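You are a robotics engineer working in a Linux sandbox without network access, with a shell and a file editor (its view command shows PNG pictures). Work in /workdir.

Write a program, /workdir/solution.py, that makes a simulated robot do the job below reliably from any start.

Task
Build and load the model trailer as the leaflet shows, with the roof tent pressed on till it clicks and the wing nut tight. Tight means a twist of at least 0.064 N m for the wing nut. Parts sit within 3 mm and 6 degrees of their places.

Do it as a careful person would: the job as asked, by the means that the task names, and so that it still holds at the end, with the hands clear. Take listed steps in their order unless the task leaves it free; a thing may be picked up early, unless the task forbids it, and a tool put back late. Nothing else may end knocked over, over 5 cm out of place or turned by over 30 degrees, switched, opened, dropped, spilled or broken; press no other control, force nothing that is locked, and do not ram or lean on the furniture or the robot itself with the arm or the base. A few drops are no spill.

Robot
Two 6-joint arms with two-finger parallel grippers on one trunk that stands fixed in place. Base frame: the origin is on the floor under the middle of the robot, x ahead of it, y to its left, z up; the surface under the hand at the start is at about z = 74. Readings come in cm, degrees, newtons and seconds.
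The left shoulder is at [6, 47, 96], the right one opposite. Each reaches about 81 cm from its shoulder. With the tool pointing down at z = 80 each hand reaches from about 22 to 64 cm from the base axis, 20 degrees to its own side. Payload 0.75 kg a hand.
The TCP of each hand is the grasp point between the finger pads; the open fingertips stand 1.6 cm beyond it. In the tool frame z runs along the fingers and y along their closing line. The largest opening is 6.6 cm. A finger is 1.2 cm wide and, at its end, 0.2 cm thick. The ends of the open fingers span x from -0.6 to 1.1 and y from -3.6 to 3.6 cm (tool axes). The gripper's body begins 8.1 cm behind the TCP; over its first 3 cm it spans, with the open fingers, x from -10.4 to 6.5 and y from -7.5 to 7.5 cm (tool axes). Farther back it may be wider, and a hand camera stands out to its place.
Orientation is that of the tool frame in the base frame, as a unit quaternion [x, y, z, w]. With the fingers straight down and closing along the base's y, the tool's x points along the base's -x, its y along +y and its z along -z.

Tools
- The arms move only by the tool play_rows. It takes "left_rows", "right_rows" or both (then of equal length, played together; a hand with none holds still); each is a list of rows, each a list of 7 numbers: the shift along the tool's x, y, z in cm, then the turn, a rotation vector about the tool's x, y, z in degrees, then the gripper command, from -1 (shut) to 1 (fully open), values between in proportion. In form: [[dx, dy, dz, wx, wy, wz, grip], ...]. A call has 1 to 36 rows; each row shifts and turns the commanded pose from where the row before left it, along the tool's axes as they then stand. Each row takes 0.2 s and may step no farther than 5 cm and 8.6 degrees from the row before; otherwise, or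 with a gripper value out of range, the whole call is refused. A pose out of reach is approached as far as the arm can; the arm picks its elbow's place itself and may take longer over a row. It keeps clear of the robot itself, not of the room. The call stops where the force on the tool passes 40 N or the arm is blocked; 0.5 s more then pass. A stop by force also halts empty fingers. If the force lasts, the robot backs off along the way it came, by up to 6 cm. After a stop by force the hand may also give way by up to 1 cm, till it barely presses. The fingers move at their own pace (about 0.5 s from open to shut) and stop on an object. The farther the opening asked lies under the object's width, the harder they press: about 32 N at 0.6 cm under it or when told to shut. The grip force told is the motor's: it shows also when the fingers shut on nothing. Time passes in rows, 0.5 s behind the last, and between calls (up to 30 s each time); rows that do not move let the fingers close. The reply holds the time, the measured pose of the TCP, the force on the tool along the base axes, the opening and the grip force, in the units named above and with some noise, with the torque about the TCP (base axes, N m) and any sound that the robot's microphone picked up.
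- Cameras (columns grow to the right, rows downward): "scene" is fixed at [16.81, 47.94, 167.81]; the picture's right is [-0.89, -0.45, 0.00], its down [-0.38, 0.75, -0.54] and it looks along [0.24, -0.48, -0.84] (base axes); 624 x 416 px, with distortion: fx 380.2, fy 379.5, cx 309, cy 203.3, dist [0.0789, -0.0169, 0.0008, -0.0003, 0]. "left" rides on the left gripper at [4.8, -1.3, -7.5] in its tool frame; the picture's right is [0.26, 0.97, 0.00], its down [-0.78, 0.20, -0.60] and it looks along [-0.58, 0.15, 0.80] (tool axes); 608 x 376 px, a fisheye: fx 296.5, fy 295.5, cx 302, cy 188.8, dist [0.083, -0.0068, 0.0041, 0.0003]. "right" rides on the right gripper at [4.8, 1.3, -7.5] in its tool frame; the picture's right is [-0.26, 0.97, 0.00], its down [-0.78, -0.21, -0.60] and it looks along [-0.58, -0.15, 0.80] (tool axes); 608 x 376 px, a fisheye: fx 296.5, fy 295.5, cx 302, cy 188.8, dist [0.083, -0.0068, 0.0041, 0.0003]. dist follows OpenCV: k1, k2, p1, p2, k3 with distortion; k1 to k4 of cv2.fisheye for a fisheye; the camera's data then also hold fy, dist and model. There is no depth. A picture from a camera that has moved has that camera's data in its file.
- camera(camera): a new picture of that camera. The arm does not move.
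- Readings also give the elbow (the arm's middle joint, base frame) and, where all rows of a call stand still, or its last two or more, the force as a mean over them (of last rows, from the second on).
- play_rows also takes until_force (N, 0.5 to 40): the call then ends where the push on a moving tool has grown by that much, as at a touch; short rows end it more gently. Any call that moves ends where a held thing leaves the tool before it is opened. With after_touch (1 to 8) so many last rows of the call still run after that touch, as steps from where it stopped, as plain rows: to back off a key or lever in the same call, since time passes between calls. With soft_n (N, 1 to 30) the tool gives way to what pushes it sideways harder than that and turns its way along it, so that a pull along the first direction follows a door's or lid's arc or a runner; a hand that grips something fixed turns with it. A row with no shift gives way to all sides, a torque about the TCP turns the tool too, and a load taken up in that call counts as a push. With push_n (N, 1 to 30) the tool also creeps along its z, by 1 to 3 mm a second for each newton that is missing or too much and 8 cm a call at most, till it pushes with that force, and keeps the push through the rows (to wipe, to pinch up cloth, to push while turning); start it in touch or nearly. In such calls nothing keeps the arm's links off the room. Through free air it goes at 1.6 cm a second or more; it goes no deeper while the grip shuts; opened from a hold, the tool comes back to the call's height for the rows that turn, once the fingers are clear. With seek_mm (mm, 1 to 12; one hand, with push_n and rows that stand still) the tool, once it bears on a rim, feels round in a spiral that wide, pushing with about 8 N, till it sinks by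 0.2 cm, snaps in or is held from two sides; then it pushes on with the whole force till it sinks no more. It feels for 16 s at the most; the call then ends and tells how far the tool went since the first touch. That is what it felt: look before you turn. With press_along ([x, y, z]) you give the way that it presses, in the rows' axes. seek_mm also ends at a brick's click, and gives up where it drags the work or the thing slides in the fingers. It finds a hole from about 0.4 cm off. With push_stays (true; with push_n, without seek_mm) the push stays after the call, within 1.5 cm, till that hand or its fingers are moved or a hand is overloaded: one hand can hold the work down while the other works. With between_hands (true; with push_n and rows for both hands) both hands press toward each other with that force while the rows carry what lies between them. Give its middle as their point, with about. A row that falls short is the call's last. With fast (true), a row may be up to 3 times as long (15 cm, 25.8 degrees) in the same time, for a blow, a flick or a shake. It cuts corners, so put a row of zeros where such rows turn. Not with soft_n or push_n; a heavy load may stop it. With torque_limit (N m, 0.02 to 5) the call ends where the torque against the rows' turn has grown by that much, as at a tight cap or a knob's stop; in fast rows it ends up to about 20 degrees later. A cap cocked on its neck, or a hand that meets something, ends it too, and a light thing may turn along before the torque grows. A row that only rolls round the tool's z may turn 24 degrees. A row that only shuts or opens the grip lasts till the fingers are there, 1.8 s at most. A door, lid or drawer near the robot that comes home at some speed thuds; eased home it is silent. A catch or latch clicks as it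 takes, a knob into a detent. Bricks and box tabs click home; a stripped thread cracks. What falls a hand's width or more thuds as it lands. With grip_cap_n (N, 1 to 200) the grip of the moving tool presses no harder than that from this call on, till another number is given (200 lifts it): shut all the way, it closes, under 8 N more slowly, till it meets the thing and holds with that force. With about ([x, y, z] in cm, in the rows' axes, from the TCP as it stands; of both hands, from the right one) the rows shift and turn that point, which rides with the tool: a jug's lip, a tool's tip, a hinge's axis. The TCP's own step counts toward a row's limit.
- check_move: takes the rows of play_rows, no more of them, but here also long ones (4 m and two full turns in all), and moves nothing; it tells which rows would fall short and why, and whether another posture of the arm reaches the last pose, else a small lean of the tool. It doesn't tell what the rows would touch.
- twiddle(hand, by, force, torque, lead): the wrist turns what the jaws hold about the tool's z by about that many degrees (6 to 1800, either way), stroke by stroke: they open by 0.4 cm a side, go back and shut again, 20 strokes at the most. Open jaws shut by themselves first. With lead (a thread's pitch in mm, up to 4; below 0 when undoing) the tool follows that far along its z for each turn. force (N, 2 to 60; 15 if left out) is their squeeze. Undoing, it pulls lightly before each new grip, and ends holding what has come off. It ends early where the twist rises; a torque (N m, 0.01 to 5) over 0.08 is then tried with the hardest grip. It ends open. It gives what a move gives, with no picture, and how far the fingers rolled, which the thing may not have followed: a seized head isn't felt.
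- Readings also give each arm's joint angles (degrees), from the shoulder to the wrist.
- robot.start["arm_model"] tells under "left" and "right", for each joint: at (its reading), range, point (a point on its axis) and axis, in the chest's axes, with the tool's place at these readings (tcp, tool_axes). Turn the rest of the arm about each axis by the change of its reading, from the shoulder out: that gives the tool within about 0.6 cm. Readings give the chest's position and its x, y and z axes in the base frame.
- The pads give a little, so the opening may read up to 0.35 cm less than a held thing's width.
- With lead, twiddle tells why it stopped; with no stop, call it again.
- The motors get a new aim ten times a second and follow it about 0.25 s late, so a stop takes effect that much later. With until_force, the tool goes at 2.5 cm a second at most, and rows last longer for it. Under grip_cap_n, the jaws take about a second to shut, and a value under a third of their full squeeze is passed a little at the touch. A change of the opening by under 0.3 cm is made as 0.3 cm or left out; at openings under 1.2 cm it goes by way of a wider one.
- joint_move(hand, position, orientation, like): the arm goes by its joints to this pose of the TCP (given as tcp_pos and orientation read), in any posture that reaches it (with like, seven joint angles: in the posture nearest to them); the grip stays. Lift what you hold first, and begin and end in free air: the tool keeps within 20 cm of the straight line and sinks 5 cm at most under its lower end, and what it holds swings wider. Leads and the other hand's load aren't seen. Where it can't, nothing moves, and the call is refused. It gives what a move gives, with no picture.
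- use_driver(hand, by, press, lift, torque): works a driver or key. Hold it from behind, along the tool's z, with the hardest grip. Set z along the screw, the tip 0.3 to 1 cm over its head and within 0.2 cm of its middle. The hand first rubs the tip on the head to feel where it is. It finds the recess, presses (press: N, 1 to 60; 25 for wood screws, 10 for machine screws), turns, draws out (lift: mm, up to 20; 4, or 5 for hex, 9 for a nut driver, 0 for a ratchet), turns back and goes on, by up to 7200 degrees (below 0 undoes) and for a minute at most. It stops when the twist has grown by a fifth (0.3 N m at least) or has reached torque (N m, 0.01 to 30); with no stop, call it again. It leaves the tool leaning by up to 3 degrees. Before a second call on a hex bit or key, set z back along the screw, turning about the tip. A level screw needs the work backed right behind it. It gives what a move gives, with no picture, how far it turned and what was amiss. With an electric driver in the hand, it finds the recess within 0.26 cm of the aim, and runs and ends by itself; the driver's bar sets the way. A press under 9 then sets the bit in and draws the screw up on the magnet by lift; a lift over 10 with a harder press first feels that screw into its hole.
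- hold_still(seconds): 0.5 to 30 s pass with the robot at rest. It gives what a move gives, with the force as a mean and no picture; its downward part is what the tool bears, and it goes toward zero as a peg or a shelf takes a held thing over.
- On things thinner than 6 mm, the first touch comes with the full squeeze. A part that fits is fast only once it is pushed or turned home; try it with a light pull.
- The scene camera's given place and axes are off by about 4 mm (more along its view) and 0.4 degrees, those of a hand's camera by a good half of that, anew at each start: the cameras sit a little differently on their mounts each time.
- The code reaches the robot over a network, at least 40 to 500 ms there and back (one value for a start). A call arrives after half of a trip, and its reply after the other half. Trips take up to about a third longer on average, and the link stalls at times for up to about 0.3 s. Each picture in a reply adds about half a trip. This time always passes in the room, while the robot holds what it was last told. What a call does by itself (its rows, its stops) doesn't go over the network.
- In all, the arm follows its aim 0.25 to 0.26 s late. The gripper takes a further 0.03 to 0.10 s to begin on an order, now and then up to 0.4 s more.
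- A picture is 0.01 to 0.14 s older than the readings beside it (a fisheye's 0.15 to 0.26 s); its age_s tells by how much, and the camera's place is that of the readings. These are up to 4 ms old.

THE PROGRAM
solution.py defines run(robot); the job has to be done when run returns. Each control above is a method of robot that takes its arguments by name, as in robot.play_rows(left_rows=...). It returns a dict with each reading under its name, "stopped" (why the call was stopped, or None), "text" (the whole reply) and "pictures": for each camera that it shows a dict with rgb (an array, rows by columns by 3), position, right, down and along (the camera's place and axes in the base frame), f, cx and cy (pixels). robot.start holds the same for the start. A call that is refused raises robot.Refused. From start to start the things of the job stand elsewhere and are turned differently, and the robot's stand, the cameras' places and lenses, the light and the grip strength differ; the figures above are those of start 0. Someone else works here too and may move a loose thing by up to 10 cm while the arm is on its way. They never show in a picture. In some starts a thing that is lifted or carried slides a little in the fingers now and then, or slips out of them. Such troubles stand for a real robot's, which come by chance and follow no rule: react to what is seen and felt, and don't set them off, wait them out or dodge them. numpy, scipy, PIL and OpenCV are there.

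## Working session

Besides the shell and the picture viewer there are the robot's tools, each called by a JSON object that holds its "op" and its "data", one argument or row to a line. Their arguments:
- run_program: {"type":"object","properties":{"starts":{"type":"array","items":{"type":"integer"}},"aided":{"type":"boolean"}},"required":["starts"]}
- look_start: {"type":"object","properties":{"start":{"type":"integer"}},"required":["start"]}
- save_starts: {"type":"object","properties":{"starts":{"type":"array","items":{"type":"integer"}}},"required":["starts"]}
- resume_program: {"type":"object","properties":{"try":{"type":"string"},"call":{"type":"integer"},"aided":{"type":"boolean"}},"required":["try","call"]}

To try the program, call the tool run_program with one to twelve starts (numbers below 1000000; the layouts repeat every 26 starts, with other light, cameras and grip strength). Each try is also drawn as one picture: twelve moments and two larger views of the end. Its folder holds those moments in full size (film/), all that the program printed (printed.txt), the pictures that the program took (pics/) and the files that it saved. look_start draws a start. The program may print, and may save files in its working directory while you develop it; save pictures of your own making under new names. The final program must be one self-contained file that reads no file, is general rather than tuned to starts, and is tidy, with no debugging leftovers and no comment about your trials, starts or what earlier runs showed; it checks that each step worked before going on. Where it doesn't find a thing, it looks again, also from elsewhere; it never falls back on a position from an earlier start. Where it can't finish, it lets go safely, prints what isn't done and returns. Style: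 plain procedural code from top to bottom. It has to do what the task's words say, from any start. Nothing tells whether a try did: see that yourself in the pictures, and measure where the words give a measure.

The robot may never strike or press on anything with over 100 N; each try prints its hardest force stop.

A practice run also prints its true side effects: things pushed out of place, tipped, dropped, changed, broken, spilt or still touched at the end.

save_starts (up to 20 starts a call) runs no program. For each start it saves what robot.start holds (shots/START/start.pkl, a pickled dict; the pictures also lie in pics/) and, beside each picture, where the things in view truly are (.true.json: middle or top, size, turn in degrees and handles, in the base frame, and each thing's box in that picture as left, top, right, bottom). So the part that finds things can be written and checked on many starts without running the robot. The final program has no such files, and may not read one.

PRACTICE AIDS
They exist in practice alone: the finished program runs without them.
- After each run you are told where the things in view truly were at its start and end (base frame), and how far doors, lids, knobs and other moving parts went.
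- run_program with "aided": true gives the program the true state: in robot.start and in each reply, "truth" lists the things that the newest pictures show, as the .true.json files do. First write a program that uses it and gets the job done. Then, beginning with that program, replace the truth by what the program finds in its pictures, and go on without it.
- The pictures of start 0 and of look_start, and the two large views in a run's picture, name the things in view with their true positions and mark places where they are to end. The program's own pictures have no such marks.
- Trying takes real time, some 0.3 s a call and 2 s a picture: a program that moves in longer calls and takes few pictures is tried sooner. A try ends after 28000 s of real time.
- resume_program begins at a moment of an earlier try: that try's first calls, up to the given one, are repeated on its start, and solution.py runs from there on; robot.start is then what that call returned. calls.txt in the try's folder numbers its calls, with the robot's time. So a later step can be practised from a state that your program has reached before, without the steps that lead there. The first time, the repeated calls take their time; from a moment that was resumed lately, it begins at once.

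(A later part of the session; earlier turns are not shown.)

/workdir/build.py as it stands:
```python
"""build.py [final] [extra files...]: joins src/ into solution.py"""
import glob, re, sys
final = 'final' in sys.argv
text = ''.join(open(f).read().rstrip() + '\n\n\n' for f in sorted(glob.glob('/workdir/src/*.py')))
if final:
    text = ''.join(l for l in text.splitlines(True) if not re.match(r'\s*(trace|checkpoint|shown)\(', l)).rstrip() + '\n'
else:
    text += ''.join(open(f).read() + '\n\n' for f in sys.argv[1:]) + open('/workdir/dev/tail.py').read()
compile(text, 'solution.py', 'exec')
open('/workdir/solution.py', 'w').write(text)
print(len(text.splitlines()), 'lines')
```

{"op": "run_program", "data": {
  "starts": [153,154,155,157]
}}

```text
start 153: the program ran to its end; ended at 212 s after 74 calls; force stops 0; side effects: trailer wheel is still touched; picture: runs/028_start153/film.png
truly, at the start (base frame, cm): model water tank middle [69.3, 24.6, 76.6], turned 138.0 degrees; model cool box middle [70.4, 15.7, 76.2], turned 72.0 degrees; model tool chest middle [62.0, 10.4, 76.4], turned -90.0 degrees; model gas bottle middle [47.1, 32.1, 76.2], turned 84.0 degrees; model fuel can middle [52.2, 28.6, 77.1], turned -49.0 degrees; model mudguard middle [46.5, 22.7, 76.0], turned -90.0 degrees; long side panel middle [38.5, -0.8, 77.0], turned -90.0 degrees; short end panel middle [43.0, -39.3, 77.0], turned -90.0 degrees; rack hoop middle [52.8, -37.3, 79.8], turned -90.0 degrees; model fuel can middle [54.0, 18.9, 77.1], turned -90.0 degrees; model mudguard middle [38.1, 28.0, 75.6], turned -70.0 degrees; long side panel middle [38.5, -21.8, 77.0], turned -90.0 degrees; short end panel middle [38.0, -39.3, 77.0], turned -90.0 degrees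; rack hoop middle [48.0, -37.3, 79.8], turned -90.0 degrees; roof rack middle [61.5, -40.8, 77.6], turned -90.0 degrees; trailer spare wheel middle [45.5, 12.7, 76.1], turned -90.0 degrees
truly, at the end (base frame, cm): model water tank middle [69.3, 24.6, 76.6], turned 138.0 degrees; model cool box middle [70.4, 15.7, 76.2], turned 72.0 degrees; model tool chest middle [62.0, 10.4, 76.4], turned -90.0 degrees; model fuel can middle [52.2, 28.6, 77.1], turned -49.0 degrees; model mudguard middle [46.5, 22.7, 76.0], turned -90.0 degrees; long side panel middle [38.5, -0.8, 77.0], turned -90.0 degrees; short end panel middle [43.0, -39.3, 77.0], turned -90.0 degrees; rack hoop middle [52.8, -37.3, 79.8], turned -90.0 degrees; model fuel can middle [54.0, 18.9, 77.1], turned -90.0 degrees; model mudguard middle [38.1, 28.0, 75.6], turned -70.0 degrees; long side panel middle [38.5, -21.8, 77.0], turned -90.0 degrees; short end panel middle [38.0, -39.3, 77.0], turned -90.0 degrees; rack hoop middle [48.0, -37.3, 79.8], turned -90.0 degrees; roof rack middle [61.5, -40.8, 77.6], turned -90.0 degrees; trailer spare wheel middle [61.6, -46.2, 80.5], turned 105.0 degrees; wing nut middle [35.4, 16.1, 75.7], turned -134.0 degrees
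began 17:18:50
      ~~~~~~~~~^^^^^^^^^^^^^^^^^^^^^^^^^^^^^^^^^^^^^^^^^^^^^^^^^^^^^^^^
  File "solution.py", line 2591, in work_down
    log.append(f"{height:.2f}/{job['reply'][hand + '_wrist_force'][2]:.0f}" + "*" * (last - height < 0.12))
                                                                              ~~~~^~~~~~~~~~~~~~~~~~~~~~~~
TypeError: can't multiply sequence by non-int of type 'numpy.bool'

ended 17:22:39 calls 74 real 229 in robot 146 cpu 56

start 154: the program ran to its end; ended at 187 s after 73 calls; force stops 0; side effects: trailer wheel is still touched; picture: runs/028_start154/film.png
truly, at the start (base frame, cm): model water tank middle [66.8, 33.0, 75.9], turned 123.0 degrees; model cool box middle [57.0, 27.7, 76.6], turned -90.0 degrees; model tool chest middle [57.0, 20.4, 76.4], turned -90.0 degrees; model gas bottle middle [49.0, 23.2, 77.1], turned -90.0 degrees; model fuel can middle [49.0, 35.7, 77.1], turned -90.0 degrees; model mudguard middle [46.3, 42.0, 75.1], turned 12.0 degrees; long side panel middle [33.5, 9.2, 77.0], turned -90.0 degrees; short end panel middle [38.0, -29.3, 77.0], turned -90.0 degrees; rack hoop middle [47.8, -27.3, 79.8], turned -90.0 degrees; model fuel can middle [49.0, 28.9, 77.1], turned -90.0 degrees; model mudguard middle [33.5, 40.1, 75.6], turned 20.0 degrees; long side panel middle [33.5, -11.8, 77.0], turned -90.0 degrees; short end panel middle [33.0, -29.3, 77.0], turned -90.0 degrees; rack hoop middle [43.0, -27.3, 79.8], turned -90.0 degrees; roof rack middle [56.5, -30.8, 77.6], turned -90.0 degrees; trailer spare wheel middle [30.8, 25.0, 76.1], turned -175.0 degrees
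truly, at the end (base frame, cm): model water tank middle [66.8, 33.0, 75.9], turned 123.0 degrees; model cool box middle [57.0, 27.7, 76.6], turned -90.0 degrees; model tool chest middle [57.0, 20.4, 76.4], turned -90.0 degrees; model fuel can middle [49.0, 35.7, 77.1], turned -90.0 degrees; model mudguard middle [46.3, 42.0, 75.1], turned 12.0 degrees; long side panel middle [33.5, 9.2, 77.0], turned -90.0 degrees; short end panel middle [38.0, -29.3, 77.0], turned -90.0 degrees; rack hoop middle [47.8, -27.3, 79.8], turned -90.0 degrees; model fuel can middle [49.0, 28.9, 77.1], turned -90.0 degrees; model mudguard middle [33.5, 40.1, 75.6], turned 20.0 degrees; long side panel middle [33.5, -11.8, 77.0], turned -90.0 degrees; short end panel middle [33.0, -29.3, 77.0], turned -90.0 degrees; rack hoop middle [43.0, -27.3, 79.8], turned -90.0 degrees; roof rack middle [56.6, -30.8, 77.6], turned -90.0 degrees; trailer spare wheel middle [56.5, -36.1, 80.5], turned 10.0 degrees; wing nut middle [31.7, 34.2, 75.7], turned -28.0 degrees
began 17:18:51
      ~~~~~~~~~^^^^^^^^^^^^^^^^^^^^^^^^^^^^^^^^^^^^^^^^^^^^^^^^^^^^^^^^
  File "solution.py", line 2591, in work_down
    log.append(f"{height:.2f}/{job['reply'][hand + '_wrist_force'][2]:.0f}" + "*" * (last - height < 0.12))
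                                                                              ~~~~^~~~~~~~~~~~~~~~~~~~~~~~
TypeError: can't multiply sequence by non-int of type 'numpy.bool'

ended 17:22:27 calls 73 real 217 in robot 130 cpu 56

start 155: the program ran to its end; ended at 190 s after 72 calls; force stops 0; side effects: trailer wheel is still touched; picture: runs/028_start155/film.png
truly, at the start (base frame, cm): model water tank middle [57.0, 35.2, 76.8], turned -90.0 degrees; model cool box middle [66.4, 28.1, 75.7], turned -88.0 degrees; model tool chest middle [57.0, 20.4, 76.4], turned -90.0 degrees; model gas bottle middle [26.5, 30.4, 75.1], turned 102.0 degrees; model fuel can middle [35.3, 42.2, 76.2], turned -94.0 degrees; model mudguard middle [41.5, 32.7, 76.0], turned -90.0 degrees; long side panel middle [33.5, 9.2, 77.0], turned -90.0 degrees; short end panel middle [38.0, -29.3, 77.0], turned -90.0 degrees; rack hoop middle [47.8, -27.3, 79.8], turned -90.0 degrees; model fuel can middle [48.8, 35.8, 77.1], turned 172.0 degrees; model mudguard middle [34.5, 32.7, 76.0], turned -90.0 degrees; long side panel middle [33.5, -11.8, 77.0], turned -90.0 degrees; short end panel middle [33.0, -29.3, 77.0], turned -90.0 degrees; rack hoop middle [43.0, -27.3, 79.8], turned -90.0 degrees; roof rack middle [56.5, -30.8, 77.6], turned -90.0 degrees; trailer spare wheel middle [40.5, 22.7, 76.1], turned -90.0 degrees
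truly, at the end (base frame, cm): model water tank middle [57.0, 35.2, 76.8], turned -90.0 degrees; model cool box middle [66.4, 28.1, 75.7], turned -88.0 degrees; model tool chest middle [57.0, 20.4, 76.4], turned -90.0 degrees; model gas bottle middle [26.5, 30.4, 75.1], turned 102.0 degrees; model fuel can middle [35.3, 42.2, 76.2], turned -94.0 degrees; model mudguard middle [41.5, 32.7, 76.0], turned -90.0 degrees; long side panel middle [33.5, 9.2, 77.0], turned -90.0 degrees; short end panel middle [38.0, -29.3, 77.0], turned -90.0 degrees; rack hoop middle [47.8, -27.3, 79.8], turned -90.0 degrees; model fuel can middle [48.8, 35.8, 77.1], turned 172.0 degrees; model mudguard middle [34.5, 32.7, 76.0], turned -90.0 degrees; long side panel middle [33.5, -11.8, 77.0], turned -90.0 degrees; short end panel middle [33.0, -29.3, 77.0], turned -90.0 degrees; rack hoop middle [43.0, -27.3, 79.8], turned -90.0 degrees; roof rack middle [56.5, -30.8, 77.6], turned -90.0 degrees; trailer spare wheel middle [56.7, -36.1, 80.5], turned 105.0 degrees
began 17:18:49
      ~~~~~~~~~^^^^^^^^^^^^^^^^^^^^^^^^^^^^^^^^^^^^^^^^^^^^^^^^^^^^^^^^
  File "solution.py", line 2591, in work_down
    log.append(f"{height:.2f}/{job['reply'][hand + '_wrist_force'][2]:.0f}" + "*" * (last - height < 0.12))
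                                                                              ~~~~^~~~~~~~~~~~~~~~~~~~~~~~
TypeError: can't multiply sequence by non-int of type 'numpy.bool'

ended 17:22:23 calls 72 real 214 in robot 131 cpu 56

start 157: the program ran to its end; ended at 204 s after 79 calls; force stops 0; side effects: trailer wheel is still touched; picture: runs/028_start157/film.png
truly, at the start (base frame, cm): model water tank middle [64.6, 27.6, 76.5], turned 38.0 degrees; model cool box middle [57.0, 27.7, 76.6], turned -90.0 degrees; model tool chest middle [57.0, 20.4, 76.4], turned -90.0 degrees; model gas bottle middle [49.0, 23.2, 77.1], turned -90.0 degrees; model fuel can middle [43.6, 42.0, 76.2], turned -22.0 degrees; model mudguard middle [41.5, 32.7, 76.0], turned -90.0 degrees; long side panel middle [33.5, 9.2, 77.0], turned -90.0 degrees; short end panel middle [38.0, -29.3, 77.0], turned -90.0 degrees; rack hoop middle [47.8, -27.3, 79.8], turned -90.0 degrees; model fuel can middle [26.1, 26.3, 74.8], turned -123.0 degrees; model mudguard middle [32.4, 40.0, 75.6], turned -52.0 degrees; long side panel middle [33.5, -11.8, 77.0], turned -90.0 degrees; short end panel middle [33.0, -29.3, 77.0], turned -90.0 degrees; rack hoop middle [43.0, -27.3, 79.8], turned -90.0 degrees; roof rack middle [56.5, -30.8, 77.6], turned -90.0 degrees; trailer spare wheel middle [40.5, 22.7, 76.1], turned -90.0 degrees
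truly, at the end (base frame, cm): model water tank middle [64.6, 27.6, 76.5], turned 38.0 degrees; model cool box middle [57.0, 27.7, 76.6], turned -90.0 degrees; model fuel can middle [43.6, 42.0, 76.2], turned -22.0 degrees; model mudguard middle [41.5, 32.7, 76.0], turned -90.0 degrees; long side panel middle [33.5, 9.2, 77.0], turned -90.0 degrees; short end panel middle [38.0, -29.3, 77.0], turned -90.0 degrees; rack hoop middle [47.8, -27.3, 79.8], turned -90.0 degrees; model mudguard middle [32.4, 40.0, 75.6], turned -52.0 degrees; long side panel middle [33.5, -11.8, 77.0], turned -90.0 degrees; short end panel middle [33.0, -29.3, 77.0], turned -90.0 degrees; rack hoop middle [43.0, -27.3, 79.8], turned -90.0 degrees; roof rack middle [56.5, -30.8, 77.6], turned -90.0 degrees; trailer spare wheel middle [56.4, -36.0, 80.3], turned 45.0 degrees; model roof tent middle [43.6, -42.4, 76.1], turned 165.0 degrees; trailer chassis middle [50.5, -1.2, 78.4], turned -90.0 degrees; trailer board middle [46.0, -1.8, 75.1], turned -90.0 degrees
began 17:18:51
      ~~~~~~~~~^^^^^^^^^^^^^^^^^^^^^^^^^^^^^^^^^^^^^^^^^^^^^^^^^^^^^^^^
  File "solution.py", line 2591, in work_down
    log.append(f"{height:.2f}/{job['reply'][hand + '_wrist_force'][2]:.0f}" + "*" * (last - height < 0.12))
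                                                                              ~~~~^~~~~~~~~~~~~~~~~~~~~~~~
TypeError: can't multiply sequence by non-int of type 'numpy.bool'

ended 17:22:44 calls 79 real 233 in robot 148 cpu 57
```

```bash
cd /workdir; sed -i 's/"\*" \* (last - height < 0.12)/"*" * int(last - height < 0.12)/' dev/x_wheel.py; python3 build.py dev/x_wheel.py
```

```text
2779 lines
```

{"op": "run_program", "data": {
  "starts": [153,154,155,157]
}}

```text
start 153: the program ran to its end; ended at 899 s after 465 calls; force stops 0; side effects: none; picture: runs/029_start153/film.png
truly, at the start (base frame, cm): model water tank middle [69.3, 24.6, 76.6], turned 138.0 degrees; model cool box middle [70.4, 15.7, 76.2], turned 72.0 degrees; model tool chest middle [62.0, 10.4, 76.4], turned -90.0 degrees; model gas bottle middle [47.1, 32.1, 76.2], turned 84.0 degrees; model fuel can middle [52.2, 28.6, 77.1], turned -49.0 degrees; model mudguard middle [46.5, 22.7, 76.0], turned -90.0 degrees; long side panel middle [38.5, -0.8, 77.0], turned -90.0 degrees; short end panel middle [43.0, -39.3, 77.0], turned -90.0 degrees; rack hoop middle [52.8, -37.3, 79.8], turned -90.0 degrees; model fuel can middle [54.0, 18.9, 77.1], turned -90.0 degrees; model mudguard middle [38.1, 28.0, 75.6], turned -70.0 degrees; long side panel middle [38.5, -21.8, 77.0], turned -90.0 degrees; short end panel middle [38.0, -39.3, 77.0], turned -90.0 degrees; rack hoop middle [48.0, -37.3, 79.8], turned -90.0 degrees; roof rack middle [61.5, -40.8, 77.6], turned -90.0 degrees; trailer spare wheel middle [45.5, 12.7, 76.1], turned -90.0 degrees
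truly, at the end (base frame, cm): model water tank middle [69.3, 24.6, 76.6], turned 138.0 degrees; model cool box middle [70.4, 15.7, 76.2], turned 72.0 degrees; model tool chest middle [62.0, 10.4, 76.4], turned -90.0 degrees; model fuel can middle [52.2, 28.6, 77.1], turned -49.0 degrees; model mudguard middle [46.5, 22.7, 76.0], turned -90.0 degrees; long side panel middle [38.5, -0.8, 77.0], turned -90.0 degrees; short end panel middle [43.0, -39.3, 77.0], turned -90.0 degrees; rack hoop middle [52.8, -37.3, 79.8], turned -90.0 degrees; model fuel can middle [54.0, 18.9, 77.1], turned -90.0 degrees; model mudguard middle [38.1, 28.0, 75.6], turned -70.0 degrees; long side panel middle [38.5, -21.8, 77.0], turned -90.0 degrees; short end panel middle [38.0, -39.3, 77.0], turned -90.0 degrees; rack hoop middle [48.0, -37.3, 79.8], turned -90.0 degrees; roof rack middle [62.9, -42.5, 77.6], turned -98.0 degrees; trailer spare wheel middle [61.4, -47.0, 78.5], turned -85.0 degrees; wing nut middle [35.4, 16.1, 75.7], turned -134.0 degrees
began 17:23:38
Not done: mudguard, mudguard, tank, cooler, chest, can, can, bottle, side, side, end, end, hoop, hoop, rack, wheel, tent, nut
ended 17:39:30 calls 465 real 952 in robot 834 cpu 91

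start 154: the program ran to its end; ended at 730 s after 340 calls; force stops 0; side effects: none; picture: runs/029_start154/film.png
truly, at the start (base frame, cm): model water tank middle [66.8, 33.0, 75.9], turned 123.0 degrees; model cool box middle [57.0, 27.7, 76.6], turned -90.0 degrees; model tool chest middle [57.0, 20.4, 76.4], turned -90.0 degrees; model gas bottle middle [49.0, 23.2, 77.1], turned -90.0 degrees; model fuel can middle [49.0, 35.7, 77.1], turned -90.0 degrees; model mudguard middle [46.3, 42.0, 75.1], turned 12.0 degrees; long side panel middle [33.5, 9.2, 77.0], turned -90.0 degrees; short end panel middle [38.0, -29.3, 77.0], turned -90.0 degrees; rack hoop middle [47.8, -27.3, 79.8], turned -90.0 degrees; model fuel can middle [49.0, 28.9, 77.1], turned -90.0 degrees; model mudguard middle [33.5, 40.1, 75.6], turned 20.0 degrees; long side panel middle [33.5, -11.8, 77.0], turned -90.0 degrees; short end panel middle [33.0, -29.3, 77.0], turned -90.0 degrees; rack hoop middle [43.0, -27.3, 79.8], turned -90.0 degrees; roof rack middle [56.5, -30.8, 77.6], turned -90.0 degrees; trailer spare wheel middle [30.8, 25.0, 76.1], turned -175.0 degrees
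truly, at the end (base frame, cm): model water tank middle [66.8, 33.0, 75.9], turned 123.0 degrees; model cool box middle [57.0, 27.7, 76.6], turned -90.0 degrees; model tool chest middle [57.0, 20.4, 76.4], turned -90.0 degrees; model gas bottle middle [49.0, 23.2, 77.1], turned -90.0 degrees; model fuel can middle [49.0, 35.7, 77.1], turned -90.0 degrees; model mudguard middle [46.3, 42.0, 75.1], turned 12.0 degrees; long side panel middle [33.5, 9.2, 77.0], turned -90.0 degrees; short end panel middle [38.0, -29.3, 77.0], turned -90.0 degrees; rack hoop middle [47.8, -27.3, 79.8], turned -90.0 degrees; model fuel can middle [49.0, 28.9, 77.1], turned -90.0 degrees; model mudguard middle [33.5, 40.1, 75.6], turned 20.0 degrees; long side panel middle [33.5, -11.8, 77.0], turned -90.0 degrees; short end panel middle [33.0, -29.3, 77.0], turned -90.0 degrees; rack hoop middle [43.0, -27.3, 79.8], turned -90.0 degrees; roof rack middle [58.0, -30.0, 77.6], turned -99.0 degrees; trailer spare wheel middle [55.0, -36.1, 79.1], turned -42.0 degrees
began 17:23:34
Not done: mudguard, mudguard, tank, cooler, chest, can, can, bottle, side, side, end, end, hoop, hoop, rack, wheel, tent, nut
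ended 17:36:35 calls 340 real 781 in robot 601 cpu 155

start 155: the program ran to its end; ended at 861 s after 372 calls; force stops 0; side effects: none; picture: runs/029_start155/film.png
truly, at the start (base frame, cm): model water tank middle [57.0, 35.2, 76.8], turned -90.0 degrees; model cool box middle [66.4, 28.1, 75.7], turned -88.0 degrees; model tool chest middle [57.0, 20.4, 76.4], turned -90.0 degrees; model gas bottle middle [26.5, 30.4, 75.1], turned 102.0 degrees; model fuel can middle [35.3, 42.2, 76.2], turned -94.0 degrees; model mudguard middle [41.5, 32.7, 76.0], turned -90.0 degrees; long side panel middle [33.5, 9.2, 77.0], turned -90.0 degrees; short end panel middle [38.0, -29.3, 77.0], turned -90.0 degrees; rack hoop middle [47.8, -27.3, 79.8], turned -90.0 degrees; model fuel can middle [48.8, 35.8, 77.1], turned 172.0 degrees; model mudguard middle [34.5, 32.7, 76.0], turned -90.0 degrees; long side panel middle [33.5, -11.8, 77.0], turned -90.0 degrees; short end panel middle [33.0, -29.3, 77.0], turned -90.0 degrees; rack hoop middle [43.0, -27.3, 79.8], turned -90.0 degrees; roof rack middle [56.5, -30.8, 77.6], turned -90.0 degrees; trailer spare wheel middle [40.5, 22.7, 76.1], turned -90.0 degrees
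truly, at the end (base frame, cm): model water tank middle [57.0, 35.2, 76.8], turned -90.0 degrees; model cool box middle [66.4, 28.1, 75.7], turned -88.0 degrees; model tool chest middle [57.0, 20.4, 76.4], turned -90.0 degrees; model gas bottle middle [26.5, 30.4, 75.1], turned 102.0 degrees; model fuel can middle [35.3, 42.2, 76.2], turned -94.0 degrees; model mudguard middle [41.5, 32.7, 76.0], turned -90.0 degrees; long side panel middle [33.5, 9.2, 77.0], turned -90.0 degrees; short end panel middle [38.0, -29.3, 77.0], turned -90.0 degrees; rack hoop middle [47.8, -27.3, 79.8], turned -90.0 degrees; model fuel can middle [48.8, 35.8, 77.1], turned 172.0 degrees; model mudguard middle [34.5, 32.7, 76.0], turned -90.0 degrees; long side panel middle [33.5, -11.8, 77.0], turned -90.0 degrees; short end panel middle [33.0, -29.3, 77.0], turned -90.0 degrees; rack hoop middle [43.0, -27.3, 79.8], turned -90.0 degrees; roof rack middle [57.4, -31.4, 77.6], turned -98.0 degrees; trailer spare wheel middle [44.1, -40.3, 77.6], turned 31.0 degrees
began 17:23:35
Not done: mudguard, mudguard, tank, cooler, chest, can, can, bottle, side, side, end, end, hoop, hoop, rack, wheel, tent, nut
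ended 17:38:23 calls 372 real 888 in robot 691 cpu 166

start 157: the program ran to its end; ended at 597 s after 361 calls; force stops 0; side effects: none; picture: runs/029_start157/film.png
truly, at the start (base frame, cm): model water tank middle [64.6, 27.6, 76.5], turned 38.0 degrees; model cool box middle [57.0, 27.7, 76.6], turned -90.0 degrees; model tool chest middle [57.0, 20.4, 76.4], turned -90.0 degrees; model gas bottle middle [49.0, 23.2, 77.1], turned -90.0 degrees; model fuel can middle [43.6, 42.0, 76.2], turned -22.0 degrees; model mudguard middle [41.5, 32.7, 76.0], turned -90.0 degrees; long side panel middle [33.5, 9.2, 77.0], turned -90.0 degrees; short end panel middle [38.0, -29.3, 77.0], turned -90.0 degrees; rack hoop middle [47.8, -27.3, 79.8], turned -90.0 degrees; model fuel can middle [26.1, 26.3, 74.8], turned -123.0 degrees; model mudguard middle [32.4, 40.0, 75.6], turned -52.0 degrees; long side panel middle [33.5, -11.8, 77.0], turned -90.0 degrees; short end panel middle [33.0, -29.3, 77.0], turned -90.0 degrees; rack hoop middle [43.0, -27.3, 79.8], turned -90.0 degrees; roof rack middle [56.5, -30.8, 77.6], turned -90.0 degrees; trailer spare wheel middle [40.5, 22.7, 76.1], turned -90.0 degrees
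truly, at the end (base frame, cm): model water tank middle [64.6, 27.6, 76.5], turned 38.0 degrees; model cool box middle [57.0, 27.7, 76.6], turned -90.0 degrees; model tool chest middle [57.0, 20.4, 76.4], turned -90.0 degrees; model fuel can middle [43.6, 42.0, 76.2], turned -22.0 degrees; model mudguard middle [41.5, 32.7, 76.0], turned -90.0 degrees; long side panel middle [33.5, 9.2, 77.0], turned -90.0 degrees; short end panel middle [38.0, -29.3, 77.0], turned -90.0 degrees; rack hoop middle [47.8, -27.3, 79.8], turned -90.0 degrees; model mudguard middle [32.4, 40.0, 75.6], turned -52.0 degrees; long side panel middle [33.5, -11.8, 77.0], turned -90.0 degrees; short end panel middle [33.0, -29.3, 77.0], turned -90.0 degrees; rack hoop middle [43.0, -27.3, 79.8], turned -90.0 degrees; roof rack middle [56.9, -31.5, 77.6], turned -96.0 degrees; trailer spare wheel middle [56.3, -36.7, 77.5], turned 128.0 degrees; model roof tent middle [43.6, -42.4, 76.1], turned 165.0 degrees
began 17:23:38
Not done: mudguard, mudguard, tank, cooler, chest, can, can, bottle, side, side, end, end, hoop, hoop, rack, wheel, tent, nut
ended 17:34:03 calls 361 real 625 in robot 507 cpu 89
```

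```bash
cd /workdir; grep -E "WORK|RESULT|MISSED|NO PLAN|NO GRASP|FAILED|LOST" runs/029*/trace.txt | cut -c15-260 | sed 's/trace.txt://'
```

```text
153/[95] WORK 2.88/1 2.85/4* 2.84/5* 2.87/1* 2.85/4* 2.85/0* 2.85/4* 2.86/1* 2.87/3* 2.81/11* 2.85/5* 2.85/-0* 2.85/3* 2.87/0* 2.58/1 1.99/3
153/[116] WORK 1.46/-3 1.25/2 0.94/3 0.93/6* 0.94/4* 0.94/-1* 0.92/4* 0.95/-1* 0.95/5* 0.94/-0* 0.95/5* 0.94/7* 0.94/3* 0.96/-0* 0.94/5* 0.95/1* 0.95/4* 0.95/-2* 0.94/5* 0.93/5*
153/[122] RESULT [-0.29 -0.08] (np.False_, [0.5, 0.4, 5.2]) before [-0.1  -0.09  0.92] 0.58 after 0.76 [-0.47 -0.18  0.89] 12.28
153/[156] WORK 2.91/2 2.89/10* 2.93/6* 2.93/1* 2.90/5* 2.92/2* 2.92/6* 2.92/1* 2.91/6* 2.90/6* 2.91/4* 2.94/2* 2.89/7* 2.92/2* 2.90/4* 2.95/2* 2.91/5* 2.90/6*
153/[156] MISSED top
153/[198] WORK 2.90/2 2.49/1 2.25/1
153/[219] WORK 1.95/3 1.95/5* 1.95/5* 1.32/-2 1.06/2 1.03/5* 1.04/4* 1.00/13* 1.03/4* 1.04/-1* 1.03/5* 1.03/5* 1.02/5* 1.04/-1* 1.04/3* 1.02/0* 1.05/5* 1.04/-1* 1.02/5* 1.04/5*
153/[225] RESULT [0.23 0.19] (np.False_, [-8.3, 0.8, 5.1]) before [0.37 0.33 1.09] 1.18 after 0.71 [ 0.39 -0.16  0.91] 9.88
153/[248] WORK 3.00/3 2.47/0 2.00/1
153/[257] WORK 1.96/4* 1.57/2 1.28/2 0.98/2 0.81/2 0.66/2 0.41/1 0.14/3
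153/[263] RESULT [-0.11  0.1 ] (np.True_, [-0.8, -0.9, 2.8]) before [ 0.01 -0.03  0.14] 0.54 after 0.74 [-0.02 -0.02  0.1 ] 2.67
153/[286] WORK 3.34/2* 3.13/1 3.00/6 2.99/8* 2.77/-2 2.38/1
153/[297] WORK 2.10/1 1.99/1* 1.89/3* 1.43/-3 1.10/1 0.82/2 0.59/2 0.48/1* 0.46/2* 0.01/3
153/[303] RESULT [ 0.29 -0.09] (np.True_, [5.8, 0.5, 2.7]) before [-0.   -0.   -0.03] 0.34 after 0.76 [ 0.02 -0.06  0.08] 2.05
153/[350] WORK 2.99/4 2.96/8* 2.96/8* 2.99/1* 2.99/8* 2.99/7* 2.96/8* 2.99/2* 2.99/7* 2.98/7* 2.96/6* 2.98/1* 2.97/7* 2.97/10* 2.97/8* 2.97/2* 2.98/8* 2.97/7*
153/[350] MISSED top
153/[382] WORK 3.16/1 2.88/1 2.57/2 2.29/2
153/[405] WORK 1.87/-2 1.91/-2* 1.77/2 1.38/1 1.00/2 0.85/7 0.85/8* 0.86/-0* 0.87/4* 0.81/6* 0.84/5* 0.86/0* 0.86/7* 0.85/5* 0.85/5* 0.86/1* 0.85/4* 0.82/10* 0.87/3* 0.83/0* 0.82/6* 0.84/3*
153/[411] RESULT [-0.26 -0.15] (np.False_, [-10.7, 0.4, 3.3]) before [ 0.23 -0.04  0.82] 2.02 after 0.65 [0.05 0.06 0.21] 0.41
153/[435] WORK 3.01/3 2.67/3 2.33/1
153/[457] WORK 2.01/1 1.72/2 1.33/1 1.17/3 1.14/6* 1.14/5* 1.14/-1* 1.14/5* 1.12/5* 1.13/4* 1.10/1* 1.14/4* 1.07/4* 1.10/6* 1.15/1* 1.13/4* 1.03/4* 1.11/4* 1.09/0* 1.11/4* 1.09/4*
153/[463] RESULT [ 0.13 -0.07] (np.False_, [-11.9, 1.3, 3.6]) before [ 0.63 -0.32  1.09] 1.05 after 0.84 [ 0.67 -0.12  0.96] 6.54
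154/[87] WORK 2.89/2 2.49/1 2.12/2
154/[94] WORK 1.85/3 1.68/2 1.21/3 0.76/2 0.41/2 0.08/3
154/[100] RESULT [-0.08 -0.13] (np.True_, [1.5, 0.3, 2.9]) before [0.03 0.03 0.12] 0.41 after 0.80 [-0.06  0.03 -0.04] 0.86
154/[119] WORK 2.74/2 2.22/2
154/[124] WORK 1.70/1 1.27/2 0.72/1 0.15/2
154/[130] RESULT [0.08 0.29] (np.True_, [-8.5, -1.8, 1.7]) before [-0.04  0.14  0.14] 0.31 after 0.88 [-0.02  0.13  0.05] 0.60
154/[169] WORK 3.14/7* 3.13/8* 3.16/1* 3.12/5* 3.11/10* 3.12/6* 3.17/-0* 3.13/6* 3.12/8* 3.11/7* 3.18/2* 3.13/6* 3.11/12* 3.11/6* 3.15/1* 3.11/6* 3.13/7*
154/[169] MISSED top
154/[211] WORK 3.00/2 2.60/2 2.24/3
154/[232] WORK 1.70/-5 1.41/2 1.13/2 1.07/6* 1.11/-2* 1.11/6* 1.10/5* 1.10/-0* 1.09/6* 1.07/8* 1.08/8* 1.10/-1* 1.10/3* 1.09/6* 1.10/5* 1.11/-1* 1.12/5* 1.10/4* 1.12/6* 1.10/-1*
154/[238] RESULT [ 0.25 -0.17] (np.False_, [11.7, -0.9, -1.0]) before [ 0.3  -0.39  1.18] 1.14 after 0.88 [-0.34  0.19  0.98] 6.64
154/[272] WORK 2.94/3 2.91/8* 2.90/7* 2.88/14* 2.91/8* 2.98/-1* 2.93/5* 2.95/1* 2.92/6* 2.92/5* 2.90/7* 2.93/1* 2.91/6* 2.95/1* 2.92/6* 2.95/3* 2.92/6* 2.91/7*
154/[272] MISSED top
155/[98] WORK 3.05/1 3.01/8* 3.01/7* 3.01/0* 3.01/4* 2.99/12* 3.01/7* 3.02/1* 3.00/9* 3.01/5* 3.02/6* 3.04/0* 3.00/6* 2.97/15* 3.01/6* 3.00/1* 3.01/11* 3.02/6*
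155/[98] MISSED top
155/[129] WORK 2.92/2 2.65/2 2.28/1
155/[138] WORK 2.16/1 1.86/2 1.50/1 1.39/2* 0.99/1 0.73/2 0.45/2 0.22/3
155/[144] RESULT [ 0.07 -0.13] (np.True_, [-8.4, -1.3, 3.0]) before [ 0.06 -0.08  0.14] 1.04 after 0.87 [0.03 0.17 0.13] 0.37
155/[179] WORK 2.94/2 2.92/8* 2.93/8* 2.93/2* 2.92/6* 2.90/6* 2.92/8* 2.93/-1* 2.91/7* 2.92/7* 2.94/6* 2.92/0* 2.93/5* 2.92/10* 2.94/6* 2.66/-3 2.20/-0
155/[186] WORK 1.80/-3 1.37/2 0.97/2 0.67/2 0.39/2 0.14/3
155/[192] RESULT [-0.1   0.11] (np.True_, [-7.0, -2.0, 3.1]) before [-0.1   0.07  0.13] 0.22 after 0.85 [-0.09  0.08  0.1 ] 0.50
155/[238] WORK 3.12/5 3.11/9* 3.09/7* 3.12/2* 3.09/7* 3.09/9* 3.11/7* 3.11/1* 3.10/7* 3.08/8* 3.09/8* 3.11/1* 3.08/7* 3.11/1* 3.10/8* 3.12/1* 3.08/8* 3.09/8*
155/[238] MISSED top
157/[79] WORK 2.86/2 2.43/1
157/[87] WORK 1.97/1 1.76/4 1.74/11* 1.77/5* 1.17/-2 0.68/1 0.16/2
157/[93] RESULT [ 0.1  -0.11] (np.True_, [-8.7, -2.1, 1.7]) before [0.11 0.08 0.17] 0.71 after 0.67 [-0.03 -0.03 -0.02] 1.84
157/[115] WORK 2.93/3 2.20/1
157/[120] WORK 1.62/2 0.94/3 0.31/2 0.10/7
157/[126] RESULT [-0.12  0.09] (np.True_, [-1.6, -1.3, 7.3]) before [-0.09  0.07  0.16] 1.45 after 0.91 [-0.1   0.06  0.08] 1.77
157/[149] WORK 2.73/1 2.29/1
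157/[156] WORK 1.99/3 1.98/7* 1.35/1 0.91/2 0.40/2 0.14/6
157/[162] RESULT [-0.07  0.13] (np.True_, [-1.9, -0.6, 5.9]) before [-0.06  0.05  0.1 ] 0.40 after 0.86 [-0.09  0.04  0.02] 0.75
157/[195] WORK 3.15/3 3.09/6* 3.10/4* 3.10/-0* 3.09/4* 3.07/10* 3.09/5* 3.08/1* 3.08/7* 3.09/5* 3.08/6* 2.63/-3 2.24/1
157/[205] WORK 2.03/3 2.01/9* 2.04/5* 1.56/-3 1.21/1 0.93/2 0.66/2 0.46/2 0.13/1
157/[211] RESULT [ 0.12 -0.09] (np.True_, [-6.4, -1.8, 1.4]) before [-0.09  0.05  0.09] 0.34 after 0.88 [-0.09  0.05  0.02] 0.27
157/[242] WORK 3.08/5 3.02/7* 2.45/1
157/[249] WORK 2.11/2 1.74/3 1.29/2 0.78/2 0.33/2 0.13/7
157/[255] RESULT [-0.03 -0.15] (np.True_, [-2.1, -1.3, 7.4]) before [-0.09  0.06  0.09] 0.30 after 0.89 [-0.06  0.06  0.01] 0.58
157/[275] WORK 2.65/1 2.23/2
157/[280] WORK 1.61/1 1.21/1 0.64/0 0.13/2
157/[286] RESULT [ 0.1  -0.12] (np.True_, [-0.7, -0.5, 2.2]) before [-0.05  0.06  0.1 ] 0.53 after 0.88 [-0.04  0.07  0.03] 0.59
157/[308] WORK 3.11/4 3.06/6* 2.64/0 2.28/2
157/[316] WORK 2.02/3 2.01/6* 1.99/4* 1.48/-3 1.06/2 0.62/2 0.16/1
157/[322] RESULT [0.08 0.29] (np.True_, [-5.3, -0.5, 1.2]) before [-0.03  0.09  0.13] 0.15 after 0.95 [-0.03  0.09  0.01] 0.78
157/[348] WORK 3.08/5 3.04/8* 2.47/0 2.00/4
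157/[353] WORK 1.47/0 1.10/2 0.62/1 0.20/2
157/[359] RESULT [0.27 0.12] (np.True_, [0.2, 0.0, 2.1]) before [-0.05  0.06  0.13] 0.46 after 0.86 [-0.08  0.04  0.03] 0.38
```

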